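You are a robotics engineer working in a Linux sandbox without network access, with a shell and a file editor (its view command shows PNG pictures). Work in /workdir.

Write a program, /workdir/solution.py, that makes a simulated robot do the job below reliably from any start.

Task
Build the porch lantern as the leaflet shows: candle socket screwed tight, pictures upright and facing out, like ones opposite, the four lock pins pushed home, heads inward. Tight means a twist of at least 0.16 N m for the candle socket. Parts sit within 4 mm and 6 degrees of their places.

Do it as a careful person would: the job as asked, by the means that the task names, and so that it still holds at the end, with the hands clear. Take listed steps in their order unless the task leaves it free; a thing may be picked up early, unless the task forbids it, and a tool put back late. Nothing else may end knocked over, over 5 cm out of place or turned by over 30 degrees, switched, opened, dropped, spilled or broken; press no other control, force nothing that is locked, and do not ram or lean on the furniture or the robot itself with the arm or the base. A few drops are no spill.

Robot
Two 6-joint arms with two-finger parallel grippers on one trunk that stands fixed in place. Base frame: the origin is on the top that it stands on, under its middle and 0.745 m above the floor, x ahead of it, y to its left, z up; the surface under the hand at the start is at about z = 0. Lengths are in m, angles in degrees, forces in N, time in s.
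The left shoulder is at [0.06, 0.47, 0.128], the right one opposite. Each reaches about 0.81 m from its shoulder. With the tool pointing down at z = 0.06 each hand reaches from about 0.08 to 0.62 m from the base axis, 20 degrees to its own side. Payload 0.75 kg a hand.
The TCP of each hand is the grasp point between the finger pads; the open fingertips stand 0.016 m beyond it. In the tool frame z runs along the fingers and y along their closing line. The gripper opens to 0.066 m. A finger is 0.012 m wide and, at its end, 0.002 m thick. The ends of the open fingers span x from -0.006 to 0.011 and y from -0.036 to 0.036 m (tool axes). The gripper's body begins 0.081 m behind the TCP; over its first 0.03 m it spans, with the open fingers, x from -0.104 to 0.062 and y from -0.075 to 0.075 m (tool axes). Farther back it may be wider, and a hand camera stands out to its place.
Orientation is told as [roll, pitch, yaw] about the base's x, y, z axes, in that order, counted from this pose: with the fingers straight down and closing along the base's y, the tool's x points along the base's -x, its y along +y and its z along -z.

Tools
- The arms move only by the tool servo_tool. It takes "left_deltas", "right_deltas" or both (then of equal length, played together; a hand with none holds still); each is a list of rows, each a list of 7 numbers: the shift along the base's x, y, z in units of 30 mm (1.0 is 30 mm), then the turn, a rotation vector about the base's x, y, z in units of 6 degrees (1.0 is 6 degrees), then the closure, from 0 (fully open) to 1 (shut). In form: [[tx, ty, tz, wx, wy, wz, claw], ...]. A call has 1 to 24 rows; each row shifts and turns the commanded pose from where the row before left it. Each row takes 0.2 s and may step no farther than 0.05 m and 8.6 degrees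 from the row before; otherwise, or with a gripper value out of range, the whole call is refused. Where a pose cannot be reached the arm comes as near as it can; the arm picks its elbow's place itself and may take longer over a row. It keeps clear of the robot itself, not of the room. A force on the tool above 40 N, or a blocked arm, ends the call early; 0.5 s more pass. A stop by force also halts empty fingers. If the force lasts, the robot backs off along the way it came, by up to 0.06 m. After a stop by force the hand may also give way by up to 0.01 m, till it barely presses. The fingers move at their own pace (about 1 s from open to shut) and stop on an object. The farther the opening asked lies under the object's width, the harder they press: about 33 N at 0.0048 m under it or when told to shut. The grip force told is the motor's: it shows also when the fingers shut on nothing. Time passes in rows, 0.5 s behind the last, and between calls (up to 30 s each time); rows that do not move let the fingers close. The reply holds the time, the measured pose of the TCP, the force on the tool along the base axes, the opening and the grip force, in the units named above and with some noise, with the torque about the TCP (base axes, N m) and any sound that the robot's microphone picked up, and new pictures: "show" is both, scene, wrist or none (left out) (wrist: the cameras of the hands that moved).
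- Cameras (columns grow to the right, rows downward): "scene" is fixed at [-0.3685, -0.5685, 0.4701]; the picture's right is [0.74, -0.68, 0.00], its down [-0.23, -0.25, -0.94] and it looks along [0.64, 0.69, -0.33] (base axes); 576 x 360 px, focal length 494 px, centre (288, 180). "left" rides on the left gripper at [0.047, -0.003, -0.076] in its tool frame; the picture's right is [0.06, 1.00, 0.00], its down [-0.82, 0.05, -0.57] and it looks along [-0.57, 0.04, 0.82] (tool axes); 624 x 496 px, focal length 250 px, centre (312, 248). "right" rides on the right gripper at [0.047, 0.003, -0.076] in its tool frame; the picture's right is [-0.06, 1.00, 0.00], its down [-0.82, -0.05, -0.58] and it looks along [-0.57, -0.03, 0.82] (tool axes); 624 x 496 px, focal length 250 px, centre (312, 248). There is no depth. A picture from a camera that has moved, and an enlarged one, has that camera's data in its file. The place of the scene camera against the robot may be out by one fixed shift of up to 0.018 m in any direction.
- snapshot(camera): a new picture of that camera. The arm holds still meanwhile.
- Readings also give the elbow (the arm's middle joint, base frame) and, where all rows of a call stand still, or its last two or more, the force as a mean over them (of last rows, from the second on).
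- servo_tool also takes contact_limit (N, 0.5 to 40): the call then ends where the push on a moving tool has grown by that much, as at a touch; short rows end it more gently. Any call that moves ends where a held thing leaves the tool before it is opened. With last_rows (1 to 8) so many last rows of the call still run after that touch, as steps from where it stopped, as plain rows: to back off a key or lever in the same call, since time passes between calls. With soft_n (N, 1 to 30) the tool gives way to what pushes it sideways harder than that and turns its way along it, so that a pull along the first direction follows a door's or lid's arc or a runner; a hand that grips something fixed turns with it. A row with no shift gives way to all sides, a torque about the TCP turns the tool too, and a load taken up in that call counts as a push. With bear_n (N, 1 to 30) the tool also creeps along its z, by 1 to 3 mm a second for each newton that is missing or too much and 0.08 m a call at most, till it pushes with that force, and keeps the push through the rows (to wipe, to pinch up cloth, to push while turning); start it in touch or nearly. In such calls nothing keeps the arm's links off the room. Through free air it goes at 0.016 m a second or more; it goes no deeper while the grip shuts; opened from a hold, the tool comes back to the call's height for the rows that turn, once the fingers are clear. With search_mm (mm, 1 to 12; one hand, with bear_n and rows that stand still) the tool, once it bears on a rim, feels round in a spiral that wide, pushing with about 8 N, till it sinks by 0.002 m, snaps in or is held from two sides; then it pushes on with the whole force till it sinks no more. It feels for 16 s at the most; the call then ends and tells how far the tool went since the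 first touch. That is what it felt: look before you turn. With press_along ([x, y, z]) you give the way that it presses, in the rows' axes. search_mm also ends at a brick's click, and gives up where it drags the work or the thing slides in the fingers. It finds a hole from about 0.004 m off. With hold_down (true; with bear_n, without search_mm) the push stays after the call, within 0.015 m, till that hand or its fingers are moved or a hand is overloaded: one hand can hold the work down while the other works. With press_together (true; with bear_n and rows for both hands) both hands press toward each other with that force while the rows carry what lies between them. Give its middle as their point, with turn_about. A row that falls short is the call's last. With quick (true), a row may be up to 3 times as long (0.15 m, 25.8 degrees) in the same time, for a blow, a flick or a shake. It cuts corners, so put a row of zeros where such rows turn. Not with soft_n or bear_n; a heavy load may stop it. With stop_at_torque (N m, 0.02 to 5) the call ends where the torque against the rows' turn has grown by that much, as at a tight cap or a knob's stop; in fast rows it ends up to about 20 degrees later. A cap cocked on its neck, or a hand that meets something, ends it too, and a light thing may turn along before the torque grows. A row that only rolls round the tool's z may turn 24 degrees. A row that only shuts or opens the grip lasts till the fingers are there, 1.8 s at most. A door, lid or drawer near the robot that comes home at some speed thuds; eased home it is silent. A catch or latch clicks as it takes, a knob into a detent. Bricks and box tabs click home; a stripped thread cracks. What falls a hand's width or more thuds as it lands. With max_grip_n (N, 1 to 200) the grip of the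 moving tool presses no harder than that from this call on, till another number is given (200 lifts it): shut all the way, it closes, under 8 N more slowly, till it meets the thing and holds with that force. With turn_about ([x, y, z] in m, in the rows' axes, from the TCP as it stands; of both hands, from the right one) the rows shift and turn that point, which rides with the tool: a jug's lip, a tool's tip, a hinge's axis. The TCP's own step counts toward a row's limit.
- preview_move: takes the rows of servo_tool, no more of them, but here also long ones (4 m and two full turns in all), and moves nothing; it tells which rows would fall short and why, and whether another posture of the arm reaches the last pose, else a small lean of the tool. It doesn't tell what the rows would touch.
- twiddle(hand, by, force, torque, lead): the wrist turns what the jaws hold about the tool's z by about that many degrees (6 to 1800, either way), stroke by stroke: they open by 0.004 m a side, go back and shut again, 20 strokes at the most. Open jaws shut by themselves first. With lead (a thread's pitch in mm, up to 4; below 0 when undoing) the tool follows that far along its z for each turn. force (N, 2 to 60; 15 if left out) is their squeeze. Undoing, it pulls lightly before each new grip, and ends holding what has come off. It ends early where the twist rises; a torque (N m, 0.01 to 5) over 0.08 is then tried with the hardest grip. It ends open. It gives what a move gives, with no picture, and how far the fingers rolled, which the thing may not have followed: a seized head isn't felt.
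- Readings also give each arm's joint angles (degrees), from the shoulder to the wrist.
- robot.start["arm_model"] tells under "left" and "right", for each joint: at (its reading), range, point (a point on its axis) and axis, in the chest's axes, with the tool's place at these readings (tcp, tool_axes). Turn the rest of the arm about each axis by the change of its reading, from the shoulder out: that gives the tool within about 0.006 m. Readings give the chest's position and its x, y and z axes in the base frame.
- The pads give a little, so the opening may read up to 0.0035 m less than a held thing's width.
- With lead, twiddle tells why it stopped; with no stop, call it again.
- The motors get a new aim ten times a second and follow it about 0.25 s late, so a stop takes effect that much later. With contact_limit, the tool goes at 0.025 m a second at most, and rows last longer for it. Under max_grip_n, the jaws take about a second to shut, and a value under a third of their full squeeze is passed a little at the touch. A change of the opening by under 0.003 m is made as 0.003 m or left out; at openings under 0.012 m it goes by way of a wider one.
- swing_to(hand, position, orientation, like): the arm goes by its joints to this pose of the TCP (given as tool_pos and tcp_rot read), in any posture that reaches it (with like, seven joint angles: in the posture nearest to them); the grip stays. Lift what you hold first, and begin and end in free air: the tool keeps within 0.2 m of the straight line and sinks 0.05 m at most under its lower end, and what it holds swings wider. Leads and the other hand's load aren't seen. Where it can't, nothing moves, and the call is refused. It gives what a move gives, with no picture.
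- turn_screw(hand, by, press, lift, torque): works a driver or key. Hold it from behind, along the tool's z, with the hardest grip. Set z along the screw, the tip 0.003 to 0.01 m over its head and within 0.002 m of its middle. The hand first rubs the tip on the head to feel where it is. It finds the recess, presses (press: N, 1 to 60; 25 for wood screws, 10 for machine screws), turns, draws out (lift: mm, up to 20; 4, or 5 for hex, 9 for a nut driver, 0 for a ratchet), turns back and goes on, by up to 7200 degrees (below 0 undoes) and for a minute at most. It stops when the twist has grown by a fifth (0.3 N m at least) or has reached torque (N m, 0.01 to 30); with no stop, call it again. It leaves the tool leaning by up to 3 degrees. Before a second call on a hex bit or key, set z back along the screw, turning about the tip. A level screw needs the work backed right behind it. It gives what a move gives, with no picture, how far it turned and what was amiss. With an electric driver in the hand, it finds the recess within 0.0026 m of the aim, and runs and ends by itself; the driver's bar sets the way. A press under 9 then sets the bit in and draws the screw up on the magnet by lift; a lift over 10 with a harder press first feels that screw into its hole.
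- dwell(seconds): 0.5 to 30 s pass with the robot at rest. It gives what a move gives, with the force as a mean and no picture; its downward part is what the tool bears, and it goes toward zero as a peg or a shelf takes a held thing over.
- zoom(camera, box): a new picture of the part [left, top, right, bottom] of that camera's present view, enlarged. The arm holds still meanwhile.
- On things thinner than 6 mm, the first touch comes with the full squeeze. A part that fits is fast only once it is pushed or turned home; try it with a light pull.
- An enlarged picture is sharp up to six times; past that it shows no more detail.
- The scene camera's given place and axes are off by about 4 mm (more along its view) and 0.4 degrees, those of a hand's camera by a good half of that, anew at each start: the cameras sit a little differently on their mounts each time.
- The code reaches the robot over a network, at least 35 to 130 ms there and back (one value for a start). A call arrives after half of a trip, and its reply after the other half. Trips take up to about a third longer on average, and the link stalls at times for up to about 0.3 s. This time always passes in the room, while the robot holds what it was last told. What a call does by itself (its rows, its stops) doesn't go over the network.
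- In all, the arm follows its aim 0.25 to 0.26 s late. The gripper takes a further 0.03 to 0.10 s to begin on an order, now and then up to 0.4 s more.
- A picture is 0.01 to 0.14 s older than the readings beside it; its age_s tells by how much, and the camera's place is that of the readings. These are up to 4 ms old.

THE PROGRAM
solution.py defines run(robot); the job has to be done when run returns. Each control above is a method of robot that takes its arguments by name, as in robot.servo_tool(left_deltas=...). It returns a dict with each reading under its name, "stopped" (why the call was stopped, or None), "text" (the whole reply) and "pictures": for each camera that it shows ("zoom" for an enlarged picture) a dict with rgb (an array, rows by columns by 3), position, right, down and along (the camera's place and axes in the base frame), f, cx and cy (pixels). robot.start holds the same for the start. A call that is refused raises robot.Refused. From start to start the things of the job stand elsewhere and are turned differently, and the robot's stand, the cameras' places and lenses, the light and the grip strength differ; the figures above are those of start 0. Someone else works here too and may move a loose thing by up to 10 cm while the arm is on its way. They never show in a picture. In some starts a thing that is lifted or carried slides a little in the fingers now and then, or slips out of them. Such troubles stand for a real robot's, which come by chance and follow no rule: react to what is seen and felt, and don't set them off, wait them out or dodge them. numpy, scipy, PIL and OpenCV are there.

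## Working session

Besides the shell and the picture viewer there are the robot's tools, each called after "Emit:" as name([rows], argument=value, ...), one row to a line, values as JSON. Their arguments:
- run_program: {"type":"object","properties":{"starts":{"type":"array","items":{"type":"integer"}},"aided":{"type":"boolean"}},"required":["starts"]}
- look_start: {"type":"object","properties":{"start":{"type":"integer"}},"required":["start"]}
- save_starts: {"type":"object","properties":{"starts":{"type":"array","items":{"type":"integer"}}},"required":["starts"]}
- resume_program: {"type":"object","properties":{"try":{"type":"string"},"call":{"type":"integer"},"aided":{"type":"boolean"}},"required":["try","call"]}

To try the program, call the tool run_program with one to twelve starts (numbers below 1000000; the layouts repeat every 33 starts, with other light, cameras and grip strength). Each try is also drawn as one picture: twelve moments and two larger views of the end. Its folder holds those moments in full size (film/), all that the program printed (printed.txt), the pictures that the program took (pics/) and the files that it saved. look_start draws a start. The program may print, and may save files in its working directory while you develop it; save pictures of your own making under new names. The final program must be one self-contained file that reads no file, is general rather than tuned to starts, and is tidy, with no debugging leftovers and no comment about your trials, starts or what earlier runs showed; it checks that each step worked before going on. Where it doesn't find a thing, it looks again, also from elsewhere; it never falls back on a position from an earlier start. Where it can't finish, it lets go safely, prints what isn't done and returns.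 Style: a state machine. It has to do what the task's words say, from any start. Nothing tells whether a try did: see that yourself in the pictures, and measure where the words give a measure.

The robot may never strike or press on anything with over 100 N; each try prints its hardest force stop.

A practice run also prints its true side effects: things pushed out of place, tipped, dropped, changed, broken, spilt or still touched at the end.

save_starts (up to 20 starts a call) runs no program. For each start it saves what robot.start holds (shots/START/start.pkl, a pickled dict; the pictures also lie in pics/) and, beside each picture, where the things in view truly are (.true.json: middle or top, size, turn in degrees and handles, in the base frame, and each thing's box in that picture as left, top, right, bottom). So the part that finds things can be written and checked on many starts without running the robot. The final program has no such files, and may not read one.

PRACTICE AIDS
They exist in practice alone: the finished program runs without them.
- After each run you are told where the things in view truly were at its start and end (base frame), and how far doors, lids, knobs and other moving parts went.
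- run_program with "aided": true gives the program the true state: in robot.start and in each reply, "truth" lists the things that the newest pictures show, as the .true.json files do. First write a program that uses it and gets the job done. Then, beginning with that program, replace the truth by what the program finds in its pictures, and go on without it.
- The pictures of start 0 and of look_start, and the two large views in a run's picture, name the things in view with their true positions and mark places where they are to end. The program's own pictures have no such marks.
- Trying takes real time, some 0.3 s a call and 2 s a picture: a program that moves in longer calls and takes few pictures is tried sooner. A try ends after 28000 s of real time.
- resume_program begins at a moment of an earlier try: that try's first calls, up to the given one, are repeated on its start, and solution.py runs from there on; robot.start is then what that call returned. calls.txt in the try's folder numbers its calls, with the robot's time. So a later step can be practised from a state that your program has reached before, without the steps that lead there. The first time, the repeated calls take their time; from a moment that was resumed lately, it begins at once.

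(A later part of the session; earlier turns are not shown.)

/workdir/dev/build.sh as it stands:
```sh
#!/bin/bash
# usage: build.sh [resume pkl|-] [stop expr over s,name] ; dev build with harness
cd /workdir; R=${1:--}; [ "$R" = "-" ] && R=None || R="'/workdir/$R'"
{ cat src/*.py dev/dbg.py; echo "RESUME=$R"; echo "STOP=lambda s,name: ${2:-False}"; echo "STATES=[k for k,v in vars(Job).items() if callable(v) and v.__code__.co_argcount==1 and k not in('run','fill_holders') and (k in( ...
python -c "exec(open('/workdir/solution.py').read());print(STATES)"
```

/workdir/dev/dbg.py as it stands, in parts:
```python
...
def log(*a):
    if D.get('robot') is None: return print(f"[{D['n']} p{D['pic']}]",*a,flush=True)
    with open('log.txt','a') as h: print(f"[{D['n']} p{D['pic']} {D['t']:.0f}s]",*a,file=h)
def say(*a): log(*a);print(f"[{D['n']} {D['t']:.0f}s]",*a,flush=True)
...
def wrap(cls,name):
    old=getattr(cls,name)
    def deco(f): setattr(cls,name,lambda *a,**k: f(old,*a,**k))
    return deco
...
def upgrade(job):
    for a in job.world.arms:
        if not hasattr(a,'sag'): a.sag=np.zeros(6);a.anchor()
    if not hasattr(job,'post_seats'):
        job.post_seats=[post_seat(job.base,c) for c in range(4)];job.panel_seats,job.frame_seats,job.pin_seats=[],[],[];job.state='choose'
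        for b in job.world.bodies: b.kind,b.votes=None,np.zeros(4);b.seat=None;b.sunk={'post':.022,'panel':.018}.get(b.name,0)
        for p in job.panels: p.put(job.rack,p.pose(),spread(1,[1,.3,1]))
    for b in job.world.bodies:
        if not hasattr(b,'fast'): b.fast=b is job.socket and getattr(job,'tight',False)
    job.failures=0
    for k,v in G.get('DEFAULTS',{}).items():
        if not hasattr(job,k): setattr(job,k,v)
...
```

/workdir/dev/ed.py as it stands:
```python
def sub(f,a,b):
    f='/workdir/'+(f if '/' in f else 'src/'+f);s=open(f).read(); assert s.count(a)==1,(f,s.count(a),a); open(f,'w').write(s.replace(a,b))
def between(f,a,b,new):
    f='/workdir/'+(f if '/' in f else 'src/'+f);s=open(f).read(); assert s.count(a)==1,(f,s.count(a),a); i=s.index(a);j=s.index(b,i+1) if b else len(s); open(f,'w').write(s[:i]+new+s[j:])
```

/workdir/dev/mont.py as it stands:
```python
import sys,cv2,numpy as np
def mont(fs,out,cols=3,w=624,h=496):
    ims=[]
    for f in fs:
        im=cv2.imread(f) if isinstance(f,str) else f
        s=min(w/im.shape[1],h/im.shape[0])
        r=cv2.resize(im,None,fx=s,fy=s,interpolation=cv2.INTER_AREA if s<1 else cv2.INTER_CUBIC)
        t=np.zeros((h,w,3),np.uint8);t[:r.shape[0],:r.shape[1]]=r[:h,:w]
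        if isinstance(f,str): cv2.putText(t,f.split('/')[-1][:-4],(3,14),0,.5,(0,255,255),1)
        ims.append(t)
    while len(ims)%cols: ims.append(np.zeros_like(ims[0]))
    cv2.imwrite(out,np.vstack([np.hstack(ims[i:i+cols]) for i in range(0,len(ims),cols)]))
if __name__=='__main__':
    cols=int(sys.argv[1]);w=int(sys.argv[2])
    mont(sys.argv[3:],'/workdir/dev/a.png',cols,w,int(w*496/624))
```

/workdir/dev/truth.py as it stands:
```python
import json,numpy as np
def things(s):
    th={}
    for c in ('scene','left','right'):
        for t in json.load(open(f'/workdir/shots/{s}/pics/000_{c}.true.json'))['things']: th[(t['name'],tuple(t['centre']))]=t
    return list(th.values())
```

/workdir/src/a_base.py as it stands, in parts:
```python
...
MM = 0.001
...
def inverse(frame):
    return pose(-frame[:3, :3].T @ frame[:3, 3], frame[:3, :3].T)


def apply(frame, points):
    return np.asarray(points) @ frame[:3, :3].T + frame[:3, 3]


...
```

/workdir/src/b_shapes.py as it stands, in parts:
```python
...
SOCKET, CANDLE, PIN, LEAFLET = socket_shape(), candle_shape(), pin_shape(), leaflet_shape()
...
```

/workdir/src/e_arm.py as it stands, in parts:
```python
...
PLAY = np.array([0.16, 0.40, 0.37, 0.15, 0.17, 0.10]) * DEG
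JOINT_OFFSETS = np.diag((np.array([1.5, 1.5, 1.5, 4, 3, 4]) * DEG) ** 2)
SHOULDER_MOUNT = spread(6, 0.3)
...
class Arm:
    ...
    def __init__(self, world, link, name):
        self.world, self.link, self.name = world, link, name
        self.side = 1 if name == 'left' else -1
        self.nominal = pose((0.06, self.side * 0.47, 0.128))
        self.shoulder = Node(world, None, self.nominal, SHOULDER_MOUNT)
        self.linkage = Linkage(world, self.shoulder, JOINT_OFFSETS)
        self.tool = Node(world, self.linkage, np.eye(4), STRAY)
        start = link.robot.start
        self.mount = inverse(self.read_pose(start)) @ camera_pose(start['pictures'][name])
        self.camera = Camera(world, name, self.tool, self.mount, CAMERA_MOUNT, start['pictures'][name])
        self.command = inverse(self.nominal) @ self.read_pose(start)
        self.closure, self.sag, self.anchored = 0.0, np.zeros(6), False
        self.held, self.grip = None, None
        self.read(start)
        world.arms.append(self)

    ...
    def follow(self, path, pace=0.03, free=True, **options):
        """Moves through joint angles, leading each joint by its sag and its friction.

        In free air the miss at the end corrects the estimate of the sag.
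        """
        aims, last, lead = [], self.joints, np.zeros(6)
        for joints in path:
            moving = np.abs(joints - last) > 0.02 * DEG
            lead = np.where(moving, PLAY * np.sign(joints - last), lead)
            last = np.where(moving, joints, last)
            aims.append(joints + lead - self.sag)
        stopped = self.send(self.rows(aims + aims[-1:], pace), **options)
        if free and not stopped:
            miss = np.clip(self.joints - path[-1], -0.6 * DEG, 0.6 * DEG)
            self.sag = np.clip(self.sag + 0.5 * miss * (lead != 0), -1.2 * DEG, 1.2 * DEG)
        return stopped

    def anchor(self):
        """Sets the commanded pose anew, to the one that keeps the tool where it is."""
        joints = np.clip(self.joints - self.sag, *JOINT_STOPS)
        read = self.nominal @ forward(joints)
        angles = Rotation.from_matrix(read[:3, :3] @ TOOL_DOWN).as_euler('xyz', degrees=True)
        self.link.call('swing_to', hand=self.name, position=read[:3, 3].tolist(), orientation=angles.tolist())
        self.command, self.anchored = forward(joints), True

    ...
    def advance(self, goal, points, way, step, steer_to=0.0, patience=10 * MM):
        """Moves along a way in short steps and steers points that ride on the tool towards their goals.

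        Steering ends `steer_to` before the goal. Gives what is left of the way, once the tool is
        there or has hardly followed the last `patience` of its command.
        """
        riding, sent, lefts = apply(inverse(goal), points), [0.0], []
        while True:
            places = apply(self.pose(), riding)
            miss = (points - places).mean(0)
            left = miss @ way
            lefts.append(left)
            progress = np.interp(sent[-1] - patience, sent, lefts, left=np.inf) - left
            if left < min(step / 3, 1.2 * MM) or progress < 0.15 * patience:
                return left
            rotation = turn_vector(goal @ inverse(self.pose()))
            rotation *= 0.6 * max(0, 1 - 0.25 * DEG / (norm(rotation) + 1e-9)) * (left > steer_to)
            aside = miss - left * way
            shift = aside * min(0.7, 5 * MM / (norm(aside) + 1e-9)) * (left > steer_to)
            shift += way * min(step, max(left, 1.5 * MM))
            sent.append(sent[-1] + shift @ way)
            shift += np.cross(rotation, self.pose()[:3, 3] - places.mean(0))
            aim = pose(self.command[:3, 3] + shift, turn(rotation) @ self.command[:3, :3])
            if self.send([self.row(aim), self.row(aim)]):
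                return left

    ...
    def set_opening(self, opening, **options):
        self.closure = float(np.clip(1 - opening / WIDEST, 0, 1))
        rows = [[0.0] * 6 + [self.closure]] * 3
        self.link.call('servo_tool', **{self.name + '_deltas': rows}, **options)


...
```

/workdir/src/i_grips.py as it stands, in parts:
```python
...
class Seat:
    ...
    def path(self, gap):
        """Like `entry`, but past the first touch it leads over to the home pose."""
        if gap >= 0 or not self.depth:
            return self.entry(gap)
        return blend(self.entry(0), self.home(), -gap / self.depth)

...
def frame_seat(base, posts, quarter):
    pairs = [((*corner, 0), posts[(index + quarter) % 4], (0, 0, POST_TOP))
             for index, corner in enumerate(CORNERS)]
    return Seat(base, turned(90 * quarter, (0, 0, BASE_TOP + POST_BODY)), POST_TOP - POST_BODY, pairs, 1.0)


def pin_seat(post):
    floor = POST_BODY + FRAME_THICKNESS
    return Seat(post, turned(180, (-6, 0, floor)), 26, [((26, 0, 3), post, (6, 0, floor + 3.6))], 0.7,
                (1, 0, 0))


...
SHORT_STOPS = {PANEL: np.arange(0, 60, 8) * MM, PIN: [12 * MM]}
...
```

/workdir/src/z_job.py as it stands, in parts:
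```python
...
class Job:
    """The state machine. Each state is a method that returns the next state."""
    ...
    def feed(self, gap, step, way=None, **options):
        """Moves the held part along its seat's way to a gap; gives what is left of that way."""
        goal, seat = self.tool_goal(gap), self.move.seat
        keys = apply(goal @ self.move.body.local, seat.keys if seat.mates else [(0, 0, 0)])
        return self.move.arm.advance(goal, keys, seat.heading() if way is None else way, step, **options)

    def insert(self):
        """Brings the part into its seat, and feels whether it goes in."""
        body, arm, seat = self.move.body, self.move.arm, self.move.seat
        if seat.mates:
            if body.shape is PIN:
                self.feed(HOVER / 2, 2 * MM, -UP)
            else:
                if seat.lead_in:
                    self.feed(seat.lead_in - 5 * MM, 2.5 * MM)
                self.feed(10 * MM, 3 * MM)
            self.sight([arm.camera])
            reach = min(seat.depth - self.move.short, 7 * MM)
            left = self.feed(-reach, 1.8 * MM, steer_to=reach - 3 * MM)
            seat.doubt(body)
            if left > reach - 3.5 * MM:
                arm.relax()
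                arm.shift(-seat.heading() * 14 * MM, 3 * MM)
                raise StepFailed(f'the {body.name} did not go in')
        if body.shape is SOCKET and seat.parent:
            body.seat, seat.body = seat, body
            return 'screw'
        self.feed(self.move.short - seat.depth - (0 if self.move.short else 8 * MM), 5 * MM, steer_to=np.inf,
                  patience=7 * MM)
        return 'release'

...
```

```bash
cd /workdir && cat > dev/lg.sh <<'E'
#!/bin/bash
# lg.sh RUN from to pattern width
f=$(ls -d /workdir/runs/$1*|head -1)/log.txt
awk -F'[[ ]' -v a=${2:-0} -v b=${3:-99999} '$2>=a && $2<=b' $f | grep -E "${4:-.}" | uniq | cut -c1-${5:-260}
E
chmod +x dev/lg.sh; dev/lg.sh 031 0 9999 "FAILED|PLAN|SEATED|STOP|twist|\['" 200; dev/lg.sh 031 0 9999 " adv " 400 | head -3; cat dev/o1.txt
```

```text
[83 p37 175s] PLAN 2.0 socket left grip145 lean16 [-2.  1. 33.] -> [320. 480.   0.] short0 1s
[128 p43 231s] PLAN 0.7 socket left grip143 lean0 [ 0.  0. 33.] -> [318.  96.  34.] short0 0s
[207 p56 322s] FAILED grasp the fingers did not get round the socket
[207 p56 322s] SEATED socket [  0.   -0.1   4.3   0.2  -0.4 102.4] base [318.6  95.9] 0.3
[207 p56 322s] PLAN 0.9 socket left grip130 lean0 [ 0.  0. 33.] -> [319.  96.  34.] short0 1s
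[318 p61 509s] STOPPED servo_tool stopped in row 6 (left hand): the torque grew by the amount asked; the commanded pose is now the measured one
[324 p61 515s]  twist 0.101 j6 -12.8
[328 p61 519s]  twist 0.305 j6 -12.2
[339 p63 528s] SEATED socket [-0.   0.   0.5 -0.2 -0.1 -0. ] base [318.4  95.5] 0.1
[339 p63 528s] PLAN 0.9 candle left grip26 lean0 [ 1.  2. 51.] -> [318.  96.  50.] short0 4s
[396 p72 591s] SEATED candle [ 0.2 -0.7  0.3 -0.1  0.   1.3] base [318.6  95.4] 0.1
[407 p75 615s] SEATED candle [ 0.2 -0.7  0.3 -0.2  0.1  1.3] base [318.6  95.5] 0.1
[407 p75 615s] PLAN 0.8 post3 left grip68 lean0 [ -2.   0. 136.] -> [259. 155.  34.] short0 2s
[467 p84 680s] SEATED post3 [ 0.2  0.1  0.2  0.  -0.2  0. ] base [318.7  95.3] 0.2
[467 p84 680s] PLAN 0.8 post2 left grip0 lean0 [  2.   0. 136.] -> [379. 155.  34.] short0 2s
[527 p93 750s] SEATED post2 [-0.2 -0.1  0.3  0.   0.1  0.1] base [318.6  95.6] 0.1
[527 p93 750s] PLAN 0.9 post0 left grip102 lean0 [ -0.  -2. 136.] -> [259.  35.  34.] short0 1s
[590 p102 822s] SEATED post0 [ 0.  -0.   0.2 -0.  -0.  -0.4] base [318.7  95.5] 0.1
[590 p102 822s] PLAN 1.0 post1 left grip106 lean16 [  0.   0. 136.] -> [379.  36.  34.] short0 0s
[661 p114 908s] SEATED post1 [ 0.   0.   0.2 -0.   0.1 -0.4] base [318.6  95.6] 0.1
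[696 p124 968s] FAILED study_panels the pictures on the panels were not made out
[696 p124 968s] SEATED post1 [-0.1 -0.1  0.3 -0.   0.1 -0.7] base [319.1  95.7] 0.2
[728 p134 1017s] FAILED study_panels the pictures on the panels were not made out
[728 p134 1017s] SEATED post1 [-0.1 -0.1  0.3 -0.   0.1 -0.7] base [319.2  95.7] 0.2
[731 p135 1023s] PLAN 1.1 frame left grip0 lean0 [ 2.  0. 19.] -> [319.  96. 174.] short0 0s
[731 p135 1023s] SEATED post1 [-0.1 -0.1  0.3 -0.   0.1 -0.7] base [319.2  95.7] 0.2
[731 p135 1023s] PLAN 3.0 panel1 left grip30 lean48 [ -6.   0. 141.] -> [259.  95.  34.] short40 5s
[839 p154 1147s] SEATED panel1 [ 1.6 -0.3  0.9  0.2 -1.3 -1. ] base [319.4  96.2] 0.2
[839 p154 1147s] PLAN 3.6 panel2 right grip183 lean45 [-52.   0.  74.] -> [180.   0. 100.] short0 THEN panel2 left grip106 lean32 [  3.  -0. 142.] -> None short0 3s
[845 p155 1162s] FAILED approach the panel is not where it was
[845 p155 1162s] PLAN 4.1 panel2 right grip183 lean45 [-52.   0.  74.] -> [180.   0. 100.] short0 THEN panel2 left grip106 lean32 [  3.  -0. 142.] -> None short0 4s
[849 p156 1169s] FAILED approach the panel is not where it was
[849 p156 1169s] PLAN 5.2 panel2 right grip183 lean45 [-52.   0.  74.] -> [180.   0. 100.] short0 THEN panel2 left grip112 lean40 [-12.  -0. 141.] -> None short0 4s
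[853 p157 1177s] FAILED approach the panel is not where it was
[98 p39 193s]  adv l left -0.7 (lat|left|F) 1.6|20.7|5 2.0|18.4|4 2.6|16.6|4 0.3|12.4|3 0.6|8.9|4 2.6|3.2|4 1.4|-0.7|5 rot [0.  0.1 0.2] w 56.0
[107 p40 202s]  adv l left 0.7 (lat|left|F) 1.2|14.5|1 0.3|9.7|1 1.6|9.9|3 1.1|8.1|4 0.2|4.7|4 1.2|3.9|6 1.0|0.7|4 rot [0.3 0.2 0.2] w 40.9
[118 p41 222s]  adv l left 0.2 (lat|left|F) 2.2|20.9|5 1.5|15.8|4 2.0|10.4|3 2.0|8.5|17 2.6|5.7|25 2.4|0.2|26 rot [-0.2 -0.8 -0.3] w 40.9
0 [323  31] 1.7:r0 0.8:l0 | 0.8:l0 0.9:l0 1.0:l16 2.0:l24 | 2.3:r-40s16 4.4:r30>l-40s40 2.9:r40s32 4.4:r30>l-40s40 | 1.1:l8 | 1.6:l24/l0 1.8:l8/l0 2.9:l24Tl24/r32 3.7:l16Tr8/r0 34s
1 [319  95] 2.0:l16Tl0 0.9:l0 | 0.8:l0 0.8:l0 0.9:l0 1.0:l16 | 2.9:l48s40 3.7:r60>l32 3.0:r60>l-16 3.3:l48s40 | 1.1:l0 | 1.5:l0/l0 1.5:l8/l0 2.0:l16/l0 3.1:l-40Tl8/l16 35s
2 [434  19] NONE 1.3:r24 | 0.9:l0 1.3:l40 1.3:l32 NONE | 4.5:r30>l-40s40 5.9:r0>l75s56 3.1:r48s40 6.2:r0>l75s56 | 1.6:l-32 | 1.9:l24/l8 2.0:l-32/l40 2.1:r32/r16 4.0:l-16Tr48/NOPINCH 29s
3 [454  60] 1.9:l0 1.2:l8 | 0.9:l0 0.9:l8 2.1:l32 3.5:l24 | 4.7:r30>l48s48 5.5:r-16>l45s56 4.3:r56s48 7.3:r0>l75>r56s48 | 1.2:l24 | 1.8:l24/r32 1.9:l24/l8 2.0:l32/NOPINCH 3.4:l-16Tr40/NOPINCH 26s
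4 [315  49] 1.2:l0 1.0:r16 | 0.8:l0 0.9:l0 1.0:l0 1.5:l24 | 4.8:r30>l56s48 5.3:r-16>l45s56 2.5:r40s32 6.1:r8>l75s56 | 1.2:l8 | 1.5:l8/l0 1.6:l8/l0 2.1:l-32/l24 2.1:l32/r8 38s
5 [356 -11] 1.4:l0 1.0:l8 | 0.8:l0 0.9:l16 1.1:l24 NONE | 2.1:r32 4.3:r48s48 2.4:r40s32 5.4:r0>l60s56 | 1.2:l24 | 1.7:l24/l8 2.4:l32/l16 2.7:l0Tr0/r0 3.5:l-24Tl40/r24 31s
6 [338 174] NONE 0.9:l0 | 0.6:l0 0.7:l0 0.8:l0 0.9:l0 | 2.1:l32 4.4:r90>l16 2.0:l32 3.2:r75>l8 | 1.1:l0 | 1.5:l8/l0 1.5:l0/l0 1.7:l0/l0 2.2:l8/l0 32s
7 [393  55] 2.2:r0Tl0 1.1:r32 | 0.8:l0 1.0:l16 1.0:l16 2.9:l32 | 3.9:r45>l32 4.8:r30>l56s48 2.6:l40s32 5.2:r30>l64s56 | 1.2:l16 | 1.8:l0/l0 1.9:l24/r16 2.0:l-32/l24 3.1:l-24Tl40/NOPINCH 33s
8 [334  83] 0.9:l0 1.1:l16 | 0.7:l0 0.8:l0 0.9:l0 1.1:l24 | 3.6:r-40s48 5.3:r-16>l45s56 4.8:r30>l-48s48 5.2:r-24>l45s56 | 1.1:l0 | 1.6:l24/l0 1.7:l0/l0 1.9:l-16/l24 2.0:r32/l8 39s
Traceback (most recent call last):
  File "/workdir/dev/plan.py", line 43, in <module>
    m=do(job,job.pins,free,out)
  File "/workdir/dev/plan.py", line 18, in do
    m.body.put(m.seat.parent,m.seat.home()@pose((-.012,0,0)),S);p=pinch_move(job.world,m.body,0);s+='/'+(d(p) if p else 'NOPINCH');m.body.put(m.seat.parent,m.seat.home(),S)
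                                                                                                         ^
UnboundLocalError: cannot access local variable 'd' where it is not associated with a value
```

```bash
cd /workdir && dev/lg.sh 031 195 208 "" 330;  dev/lg.sh 031 662 700 "o[0-9]{3}| fit " 200 | head -14; dev/lg.sh 031 732 860 "adv|doubt|==|grip|o15" 420; cd runs/031_start1; python ../../dev/mont.py 3 520 o115.jpg o117.jpg o119.jpg o135.jpg o155.jpg o156.jpg
```

```text
[195 p56 310s] o056 left z1.4 base 186 0.83 s1.1 0.6|socket 225 0.85 s0.9 0.6|pin1 11 0.32 s1.2 BAD 0.8
[195 p56 310s] == grasp real 726 cpu 10
[199 p56 314s]  adv l left 23.9 (lat|left|F) 1.2|25.1|-4 1.5|27.4|-2 1.7|25.0|-2 1.5|23.9|2 rot [-0.7 -0.4 -0.1] w 56.3
[207 p56 322s]  adv l left -0.6 (lat|left|F) 1.3|25.4|2 0.4|20.0|2 0.4|17.6|3 0.4|13.0|3 0.7|12.8|6 0.6|8.3|1 0.8|5.4|6 0.6|-0.6|6 rot [ 0.3  0.1 -0. ] w 56.3
[207 p56 322s] FAILED grasp the fingers did not get round the socket
[207 p56 322s] == recover real 754 cpu 10
[207 p56 322s] == choose real 754 cpu 10
[207 p56 322s] SEATED socket [  0.   -0.1   4.3   0.2  -0.4 102.4] base [318.6  95.9] 0.3
[207 p56 322s] PLAN 0.9 socket left grip130 lean0 [ 0.  0. 33.] -> [319.  96.  34.] short0 1s
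[207 p56 322s] == approach real 754 cpu 10
[668 p115 924s] o115 right z1.6 base 97 0.79 s1.5 1.4|panelholder 22 0.89 s1.3 0.5|panel0 170 0.17 s2.5 BAD 0.9|panel0 171 0.52 s1.5 8.3|panel1 155 0.69 s6.4 BAD 3.6|panel1 154 0.58 s2.8 19.0|panel2 1
[671 p116 928s] o116 right z1.6 base 48 0.88 s0.8 0.5|panelholder 17 0.72 s0.3 0.1|panelholder 17 0.77 s0.2 1.0|panel0 161 0.27 s1.8 BAD 0.7|panel0 166 0.48 s0.8 5.2|panel1 155 0.19 s1.4 BAD 0.5|panel
[674 p117 933s] o117 right z1.7 base 27 0.82 s0.4 0.3|panelholder 108 0.74 s1.3 0.5|panelholder 106 0.89 s0.9 3.0|panel0 148 0.26 s2.8 BAD 1.4|panel0 156 0.55 s4.4 30.0|panel1 190 0.16 s1.3 BAD 0.6|pa
[677 p118 938s] o118 right z1.9 base 83 0.87 s0.9 0.6|panelholder 26 0.50 s0.5 BAD 0.2|panelholder 26 0.51 s1.2 BAD 3.0|panel0 208 0.09 s3.1 BAD 2.7|panel0 212 0.37 s1.7 BAD 13.5|panel1 180 0.46 s3.8 
[680 p119 942s] o119 right z1.8 base 95 0.82 s0.7 0.4|panelholder 35 0.53 s1.0 0.2|panelholder 35 0.63 s0.7 1.9|panel0 236 0.40 s2.3 BAD 6.4|panel0 235 0.50 s0.9 5.8|panel1 165 0.37 s1.4 BAD 5.4|panel
[683 p120 946s] o120 right z2.1 base 70 0.90 s0.7 0.4|panelholder 70 0.53 s5.9 2.6|panelholder 66 0.63 s0.8 2.8|panel0 143 0.25 s3.2 BAD 10.0|panel0 241 0.63 s3.5 25.4|panel1 208 0.46 s2.7 4.0|panel1 
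[686 p121 950s] o121 right z1.9 base 51 0.94 s0.5 0.3|panelholder 95 0.31 s2.5 BAD 0.2|panelholder 81 0.63 s1.0 2.3|panel0 180 0.45 s3.9 BAD 16.7|panel0 223 0.53 s5.0 26.0|panel2 202 0.41 s4.7 BAD 6.4
[689 p122 954s] o122 right z2.2 base 62 0.88 s0.6 0.4|panelholder 86 0.32 s2.4 BAD 0.9|panelholder 72 0.79 s3.0 14.0|panel0 171 0.48 s3.8 25.7|panel0 196 0.43 s3.2 BAD 28.4|panel2 215 0.21 s2.0 BAD 2.
[692 p123 958s] o123 right z2.0 base 60 0.73 s0.7 0.3|base 60 0.74 s0.7 0.6|panelholder 79 0.71 s0.4 0.3|panelholder 73 0.77 s1.8 9.4|panel0 178 0.17 s2.7 BAD 2.4|panel0 183 0.40 s2.7 BAD 4.3|panel2 2
[696 p124 968s] o124 right z2.0 panelholder 95 0.16 s3.2 BAD 2.6|panelholder 116 0.34 s3.8 BAD 12.7|panel0 196 0.55 s2.3 1.6|panel0 211 0.90 s1.9 11.7|panel2 186 0.30 s5.8 BAD 4.1|panel2 187 0.93 s1.9
[700 p125 976s] o125 right z2.0 panelholder 75 0.68 s6.6 BAD 4.1|panelholder 75 0.81 s1.0 5.1|panel0 162 0.87 s2.4 10.1|panel2 167 0.55 s1.5 0.7|panel2 156 0.91 s2.5 4.9|panel3 149 0.01 s0.0 BAD 0.1|p
[734 p135 1034s]  grip l 19.0 -> 19.3 0.1 shift [ 0.1 -0.1  0. ]
[741 p137 1046s] == grasp real 1998 cpu 74
[750 p137 1055s]  adv l left 0.3 (lat|left|F) 0.3|27.9|12 0.7|23.9|11 0.4|20.2|11 0.8|17.2|12 1.1|12.7|12 1.0|9.8|9 1.4|5.9|13 0.9|2.3|13 0.4|0.3|13 rot [-0.2 -0.   0.1] w 19.3
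[751 p137 1056s]  grip l 0.0 -> 4.2 20.9 shift [ 0.1  0.4 -0.3]
[759 p138 1064s]  adv l left -0.9 (lat|left|F) 0.2|31.5|5 0.8|26.7|6 0.4|22.3|7 1.4|13.6|6 1.1|8.3|6 1.7|4.8|7 1.6|-0.9|7 rot [-0.1 -0.1 -0.1] w 3.9
[760 p139 1064s] == carry real 2021 cpu 74
[763 p139 1072s] == align real 2029 cpu 75
[764 p140 1072s]  doubt 4.04 miss [[2.6, 2.4, 46.4], [3.0, 2.2, 45.0]] inhand [ 6.4  0.1 -5.9 -0.1  7.3  0.1]
[766 p142 1072s]  doubt 5.41 miss [[5.8, 2.6, 43.4], [5.9, 3.1, 55.8]] inhand [ 6.4  3.2 -2.1 -0.1 -0.2  0. ]
[767 p143 1072s]  doubt 5.22 miss [[5.5, 4.3, 43.7], [5.6, 4.8, 55.9]] inhand [ 4.6  2.9 -1.8 -0.1 -0.1  0. ]
[768 p144 1072s]  doubt 5.04 miss [[5.1, 5.9, 43.9], [5.3, 6.3, 56.1]] inhand [ 3.2  2.6 -1.3 -0.1 -0.1  0.1]
[771 p145 1079s]  doubt 0.69 miss [[2.2, 16.7, 46.5], [2.5, 17.2, 58.7]] inhand [-7.8  0.4  1.7 -0.1  0.1  0.1]
[772 p146 1079s]  doubt 0.57 miss [[2.1, 16.8, 46.5], [2.4, 17.3, 58.8]] inhand [-7.8  0.4  1.8 -0.1  0.1  0. ]
[773 p147 1079s]  doubt 0.52 miss [[2.1, 16.9, 46.5], [2.3, 17.5, 58.8]] inhand [-7.9  0.4  1.8 -0.1  0.1  0. ]
[777 p148 1089s]  doubt 0.57 miss [[1.7, 19.0, 46.5], [1.1, 19.5, 58.6]] inhand [-10.    0.1   1.5  -0.9   0.3  -0.3]
[778 p149 1089s]  doubt 0.50 miss [[1.8, 19.0, 46.4], [1.3, 19.6, 58.5]] inhand [-10.    0.2   1.5  -0.9   0.3  -0.3]
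[779 p150 1089s] o150 right z4.2 base 25 0.94 s0.5 0.1|post0 210 0.87 s0.6 0.1|panel1 123 0.92 s0.2 0.0|post1 231 0.84 s1.2 0.1|post2 312 0.99 s0.6 0.1|candle 42 0.54 s1.4 0.2
[779 p150 1089s] == insert real 2059 cpu 78
[790 p150 1101s]  adv l left 0.2 (lat|left|F) 14.4|26.7|-6 9.3|24.5|-6 5.3|21.2|-7 2.1|18.8|-5 0.3|18.1|-3 2.1|17.4|4 1.5|14.4|3 0.7|9.4|4 0.4|5.5|5 0.0|2.5|6 0.5|0.2|5 rot [0.4 0.  0. ] w 3.9
[795 p150 1106s]  adv l left -0.9 (lat|left|F) 0.4|12.6|5 0.6|9.2|5 3.4|5.0|5 1.5|3.7|4 0.8|-0.9|4 rot [-0.   0.2 -0.4] w 3.9
[796 p151 1106s] o151 left z1.6 post0 51 0.86 s0.6 0.2|panel1 210 0.87 s2.8 1.4|panelholder 105 0.74 s3.7 0.3|post1 121 0.80 s1.9 0.5|panel0 28 0.16 s4.5 BAD 2.5|panel2 54 0.10 s1.8 BAD 2.0
[796 p151 1106s]  doubt 0.31 miss [[0.2, 0.4, 8.9], [-0.1, 0.2, 8.4]] inhand [-9.9  0.3  1.4 -0.1  0.4 -0. ]
[797 p152 1106s] o152 left z3.1 post0 97 0.91 s0.8 0.2|panel1 359 0.90 s1.0 0.2|panelholder 194 0.75 s3.6 0.4|panel0 33 0.02 s0.3 BAD 0.1|panel2 98 0.06 s1.4 BAD 0.7
[809 p152 1119s]  adv l left -1.4 (lat|left|F) 0.8|15.3|5 0.7|13.2|5 0.7|12.1|4 1.0|11.5|3 0.8|9.1|-1 0.6|8.8|4 1.4|6.7|4 1.1|4.3|4 1.2|3.3|4 1.2|1.4|5 1.2|0.7|4 1.3|-1.4|4 rot [-0.3 -0.2 -0.2] w 3.9
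[809 p152 1119s]  doubt 0.38 miss [[-0.6, -0.5, -8.6], [-1.1, -0.7, -8.2]] inhand [-9.9  0.3  1.5 -0.1  0.4 -0. ]
[829 p152 1138s]  adv l left 0.1 (lat|left|F) 1.3|87.4|4 2.0|82.1|5 1.9|76.8|4 2.4|71.5|4 2.4|68.5|4 2.4|63.4|4 2.1|59.2|4 2.5|54.1|4 2.2|50.6|4 1.9|46.0|5 2.7|41.4|5 3.3|36.0|3 3.0|31.7|5 3.2|26.7|4 3.5|21.4|4 3.4|17.2|5 3.6|12.2|5 3.4|6.5|3 3.4|1.9|5 3.8|0.1|4 rot [-1.  -0.6 -0.9] w 3.9
[829 p152 1138s] == release real 2158 cpu 79
[831 p152 1141s]  grip l 13.0 -> 12.9 0.0 shift [-0.3 -0.6  0.9]
[837 p152 1147s]  adv l left -0.6 (lat|left|F) 3.2|23.2|6 0.3|18.1|6 0.2|13.6|6 0.3|8.1|7 0.9|3.0|6 1.2|-0.6|6 rot [-0.  -0.1  0.3] w 12.9
[837 p152 1147s] == verify real 2167 cpu 79
[838 p153 1147s] o153 left z1.6 base 24 0.98 s0.3 0.2|panel1 109 0.78 s1.0 0.8|panelholder 88 0.86 s2.1 0.4|post0 146 0.82 s1.2 0.4|post1 351 0.83 s1.2 0.3|post3 66 0.74 s0.8 0.2|panel0 26 0.11 s0.1 BAD 0.0|panel2 44 0.14 s1.2 BAD 1.3|panel3 17 0.08 s2.9 BAD 2.5
[839 p154 1147s] o154 scene z4.3 base 146 0.86 s1.7 0.5|panel1 49 0.52 s1.6 0.8|panel1 56 0.89 s0.4 1.6|panelholder 79 0.72 s2.8 0.6|post0 86 0.94 s2.4 0.4|post1 251 0.91 s0.5 0.1|post2 224 0.87 s1.2 0.2|post3 161 0.88 s1.1 0.2|panel0 10 0.00 s0.2 BAD 0.1|panel2 85 0.10 s2.1 BAD 2.7|postholder 38 0.90 s0.8 0.1|candle 50 0.85 s1.7 0.2|socket 92 0.74 s1.1 0.1
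[839 p154 1147s] == choose real 2171 cpu 80
[839 p154 1147s] PLAN 3.6 panel2 right grip183 lean45 [-52.   0.  74.] -> [180.   0. 100.] short0 THEN panel2 left grip106 lean32 [  3.  -0. 142.] -> None short0 3s
[839 p154 1147s] == approach real 2174 cpu 83
[842 p154 1157s]  grip r 19.0 -> 18.8 0.2 shift [-0.3  0.4 -1.1]
[845 p155 1162s] o155 right z1.3 panel2 202 0.13 s0.9 BAD 0.7|panel2 149 0.31 s2.5 BAD 12.8|panelholder 113 0.66 s3.1 1.0|panel3 85 0.21 s2.0 BAD 1.4
[845 p155 1162s] == recover real 2189 cpu 84
[845 p155 1162s] == choose real 2189 cpu 84
[845 p155 1162s] PLAN 4.1 panel2 right grip183 lean45 [-52.   0.  74.] -> [180.   0. 100.] short0 THEN panel2 left grip106 lean32 [  3.  -0. 142.] -> None short0 4s
[845 p155 1162s] == approach real 2192 cpu 88
[846 p155 1167s]  grip r 19.0 -> 18.8 0.0 shift [ 0.3 -0.8 -0.2]
[849 p156 1169s] o156 right z1.3 panel2 146 0.16 s1.2 BAD 2.0|panel2 171 0.37 s2.0 BAD 9.0|panelholder 111 0.72 s2.4 0.4|panel3 83 0.21 s1.6 BAD 1.2
[849 p156 1169s] == recover real 2199 cpu 88
[849 p156 1169s] == choose real 2199 cpu 88
[849 p156 1169s] PLAN 5.2 panel2 right grip183 lean45 [-52.   0.  74.] -> [180.   0. 100.] short0 THEN panel2 left grip112 lean40 [-12.  -0. 141.] -> None short0 4s
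[849 p156 1169s] == approach real 2202 cpu 92
[850 p156 1175s]  grip r 19.0 -> 18.8 0.1 shift [ 0.  -0.8  0.6]
[853 p157 1177s] o157 right z1.3 panel2 203 0.13 s0.6 BAD 0.7|panel2 120 0.29 s2.4 BAD 12.6|panelholder 112 0.72 s2.7 0.4|panel3 82 0.19 s1.3 BAD 0.9
[853 p157 1177s] == recover real 2211 cpu 92
```

View /workdir/dev/a.png

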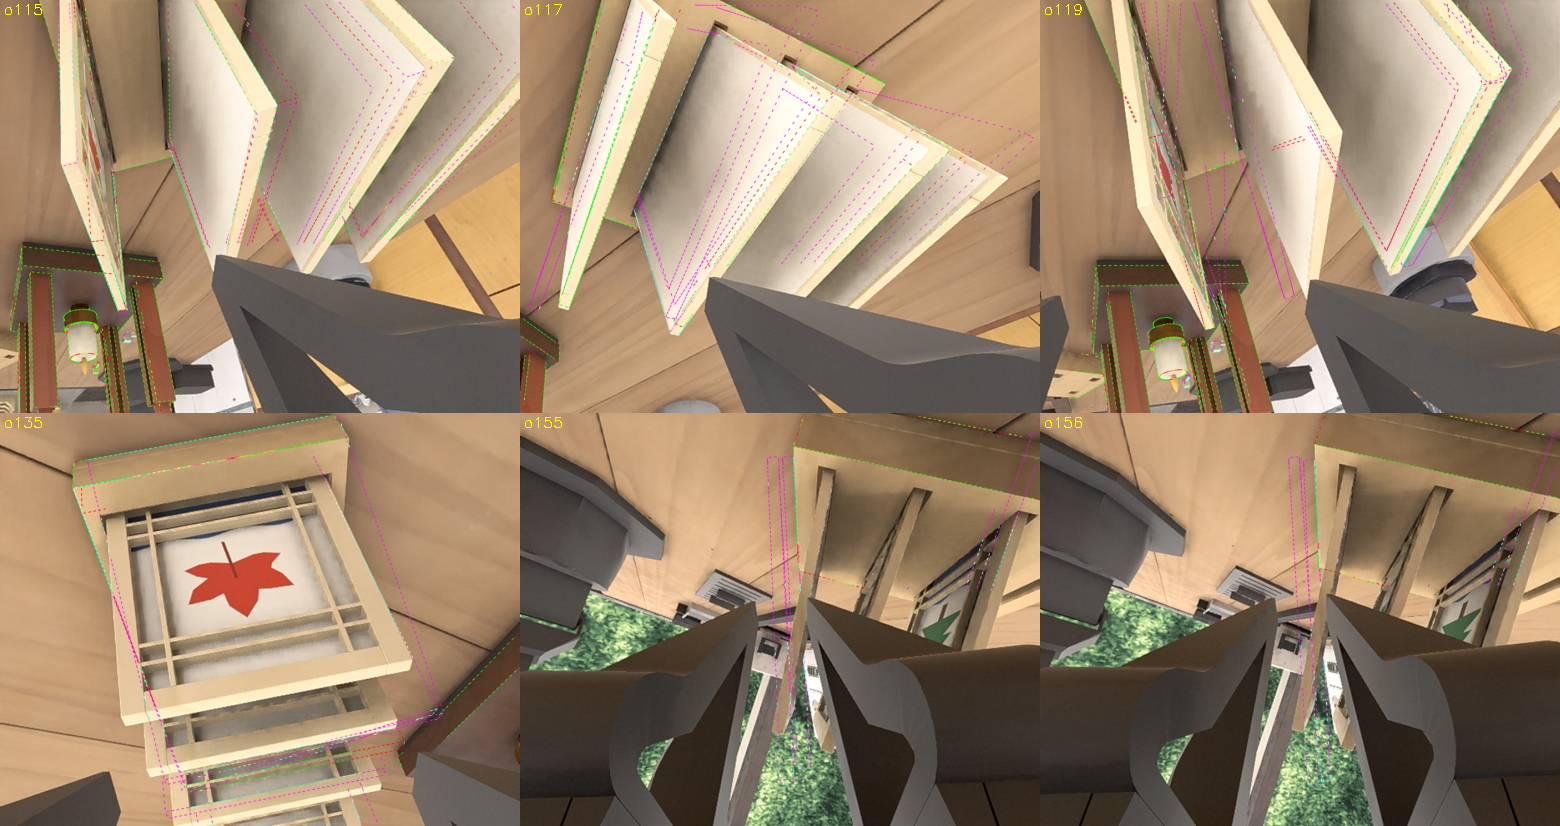

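```bash
cd /workdir && python - <<'E'
import sys;sys.path.insert(0,'dev')
from truth import *
np.set_printoptions(precision=1,suppress=True,linewidth=200)
for k in range(33):
    T=things(k);H=[t for t in T if t['name']=='panel holder'];P=[t for t in T if t['name'].endswith(' panel')]
    if not H or len(P)<4 or k%2: continue
    h=H[0];a=np.radians(h['yaw']);R=np.array([[np.cos(a),np.sin(a)],[-np.sin(a),np.cos(a)]])
    L=np.array([R@(np.array(p['centre'][:2])-h['centre'][:2])*1e3 for p in P]);o=np.argsort(L[:,1])
    print(k,h['size'],h['yaw'],L[o,0],L[o,1],[P[i]['size'][1] for i in o],[round(P[i]['yaw']-h['yaw']) for i in o])
print(P[0])
E
cd runs/031_start1; python ../../dev/mont.py 3 520 o137.jpg o139.jpg o140.jpg o141.jpg o145.jpg o148.jpg
```

```text
0 [0.124, 0.164, 0.026] -73.0 [-0.3 -0.6  0.2  0.2] [-62.6 -26.   17.7  69. ] [0.005, 0.005, 0.005, 0.005] [0, 0, 0, 0]
8 [0.124, 0.164, 0.026] -120.0 [ 0.2 -0.3  0.7  0.3] [-62.3 -25.6  18.9  69.5] [0.005, 0.005, 0.005, 0.005] [0, 0, 0, 0]
22 [0.124, 0.164, 0.026] -103.0 [ 1.1  0.8 -0.2 -0.7] [-62.4 -25.5  18.4  69.6] [0.005, 0.005, 0.005, 0.005] [0, 0, 0, 0]
{'name': 'maple panel', 'centre': [0.383, -0.093, 0.078], 'size': [0.106, 0.005, 0.139], 'yaw': -99.0, 'tilt': 3, 'foot_top_z': [0.008, 0.147]}
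```

View /workdir/dev/a.png

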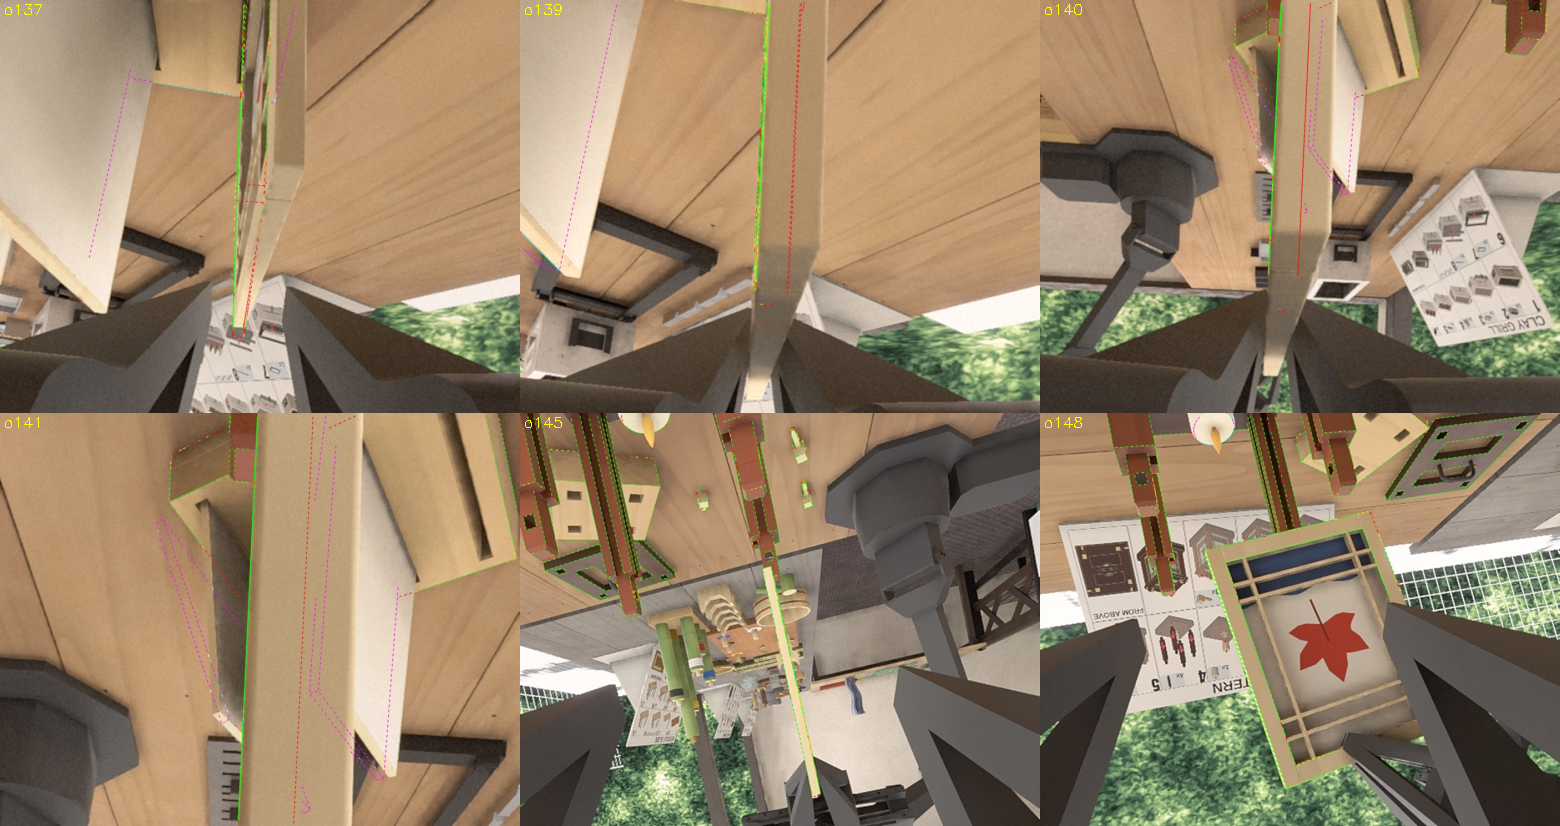

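```bash
cd /workdir && python - <<'E'
import sys;sys.path.insert(0,'/workdir/dev')
from ed import *
sub('e_arm.py','''        riding, sent, lefts = apply(inverse(goal), points), [0.0], []
''','''        riding, sent, lefts = apply(inverse(goal), points), [0.0], []
        takeup, self.way = 0.0 if way @ self.way > 0.8 else BACKLASH, way
''')
sub('e_arm.py','''            if left < min(step / 3, 1.2 * MM) or progress < 0.15 * patience:''','''            if left < min(step / 3, 1.2 * MM) or progress < 0.15 * patience < 0.15 * (sent[-1] - takeup):''')
sub('e_arm.py','''        self.held, self.grip = None, None''','''        self.held, self.grip, self.way = None, None, np.zeros(3)''')
sub('e_arm.py','''        aims, last, lead = [], self.joints, np.zeros(6)
''','''        aims, last, lead, self.way = [], self.joints, np.zeros(6), np.zeros(3)
''')
sub('e_arm.py','JOINT_OFFSETS = ','BACKLASH = 9 * MM\nJOINT_OFFSETS = ')
sub('z_job.py','''        self.feed(self.move.short - seat.depth - (0 if self.move.short else 8 * MM), 5 * MM, steer_to=np.inf,
                  patience=7 * MM)
''','''        beyond = 0.0 if self.move.short else 4 * MM if seat.parent else 1.5 * MM
        self.feed(self.move.short - seat.depth - beyond, 5 * MM, steer_to=np.inf, patience=8 * MM)
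''')
sub('dev/dbg.py','''        if not hasattr(a,'sag'): a.sag=np.zeros(6);a.anchor()''','''        if not hasattr(a,'way'): a.way=np.zeros(3)
        if not hasattr(a,'sag'): a.sag=np.zeros(6);a.anchor()''')
E
cat > dev/extra.py <<'E'
SHORT_STOPS[PIN]=[8*MM]
def study_panels(s):
    posts=[seat.body for seat in s.post_seats]
    s.frame_seats=[frame_seat(s.base,posts,h) for h in range(4)];s.pin_seats=[pin_seat(p) for p in posts]
    for p in s.panels: p.seat=True
    return 'choose'
Job.study_panels=study_panels
@wrap(Arm,'close_along')
def _(old,s,wide,narrow,offset):
    if D.get('did'): return old(s,wide,narrow,offset)
    D['did']=1;s.set_opening(wide)
    for f in (2,4,6,9,12,16,22):
        s.set_opening(0,max_grip_n=f);say(f,s.opening,s.squeeze)
    s.set_opening(0,max_grip_n=200)
E
dev/build.sh runs/031_start1/s0661_choose.pkl "s.failures>3"
```

```text
['recover', 'calibrate', 'survey', 'choose', 'study_posts', 'study_panels', 'approach', 'grasp', 'pinch', 'carry', 'align', 'insert', 'screw', 'regrip', 'release', 'verify']
```

Emit:
resume_program(try="031_start1", call=661)

```text
start 1: the program ran to its end; ended at 1010 s after 85 calls; force stops 0; side effects: none; picture: runs/032_start1/film.png
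truly, at the start (base frame, m): lantern base middle [0.319, 0.095, 0.021], turned 90.0 degrees; battery candle middle [0.152, 0.033, 0.037], turned 161.0 degrees; grooved post middle [0.428, 0.342, 0.105], turned -122.0 degrees; lock pin middle [0.177, 0.243, 0.008], turned 1.0 degrees; grooved post middle [0.484, 0.308, 0.105], turned -32.0 degrees; lock pin middle [0.203, 0.315, 0.008], turned 103.0 degrees; grooved post middle [0.394, 0.286, 0.105], turned -122.0 degrees; lock pin middle [0.331, 0.375, 0.008], turned -100.0 degrees; grooved post middle [0.45, 0.252, 0.105], turned -32.0 degrees; lock pin middle [0.193, 0.42, 0.008], turned 95.0 degrees; maple panel middle [0.264, -0.223, 0.078], turned -60.0 degrees; pine panel middle [0.296, -0.205, 0.078], turned -60.0 degrees; maple panel middle [0.378, -0.157, 0.078], turned -60.0 degrees; pine panel middle [0.334, -0.182, 0.078], turned -60.0 degrees; lantern frame middle [0.512, 0.486, 0.022], turned -87.0 degrees; candle socket middle [0.514, 0.085, 0.015], turned -65.0 degrees
truly, at the end (base frame, m): lantern base middle [0.32, 0.095, 0.021], turned 90.0 degrees; battery candle middle [0.32, 0.094, 0.087], turned -168.0 degrees; grooved post middle [0.38, 0.155, 0.108], turned 180.0 degrees; lock pin middle [0.177, 0.243, 0.008], turned 1.0 degrees; grooved post middle [0.38, 0.035, 0.108], turned 90.0 degrees; lock pin middle [0.203, 0.315, 0.008], turned 103.0 degrees; grooved post middle [0.26, 0.155, 0.108], turned -90.0 degrees; lock pin middle [0.331, 0.375, 0.008], turned -100.0 degrees; grooved post middle [0.26, 0.035, 0.108], turned 0.0 degrees; lock pin middle [0.193, 0.42, 0.008], turned 95.0 degrees; maple panel middle [0.264, -0.223, 0.078], turned -60.0 degrees; pine panel middle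 [0.296, -0.205, 0.078], turned -60.0 degrees; maple panel middle [0.378, -0.157, 0.078], turned -60.0 degrees; pine panel middle [0.334, -0.182, 0.078], turned -60.0 degrees; lantern frame middle [0.319, 0.095, 0.196], turned -90.0 degrees; candle socket middle [0.32, 0.095, 0.049], turned -28.0 degrees
approach: no free way for the left arm
approach: no free way for the left arm
approach: no free way for the left arm
approach: no free way for the left arm
[746 1010s] END recover real 1288 cpu 16
```

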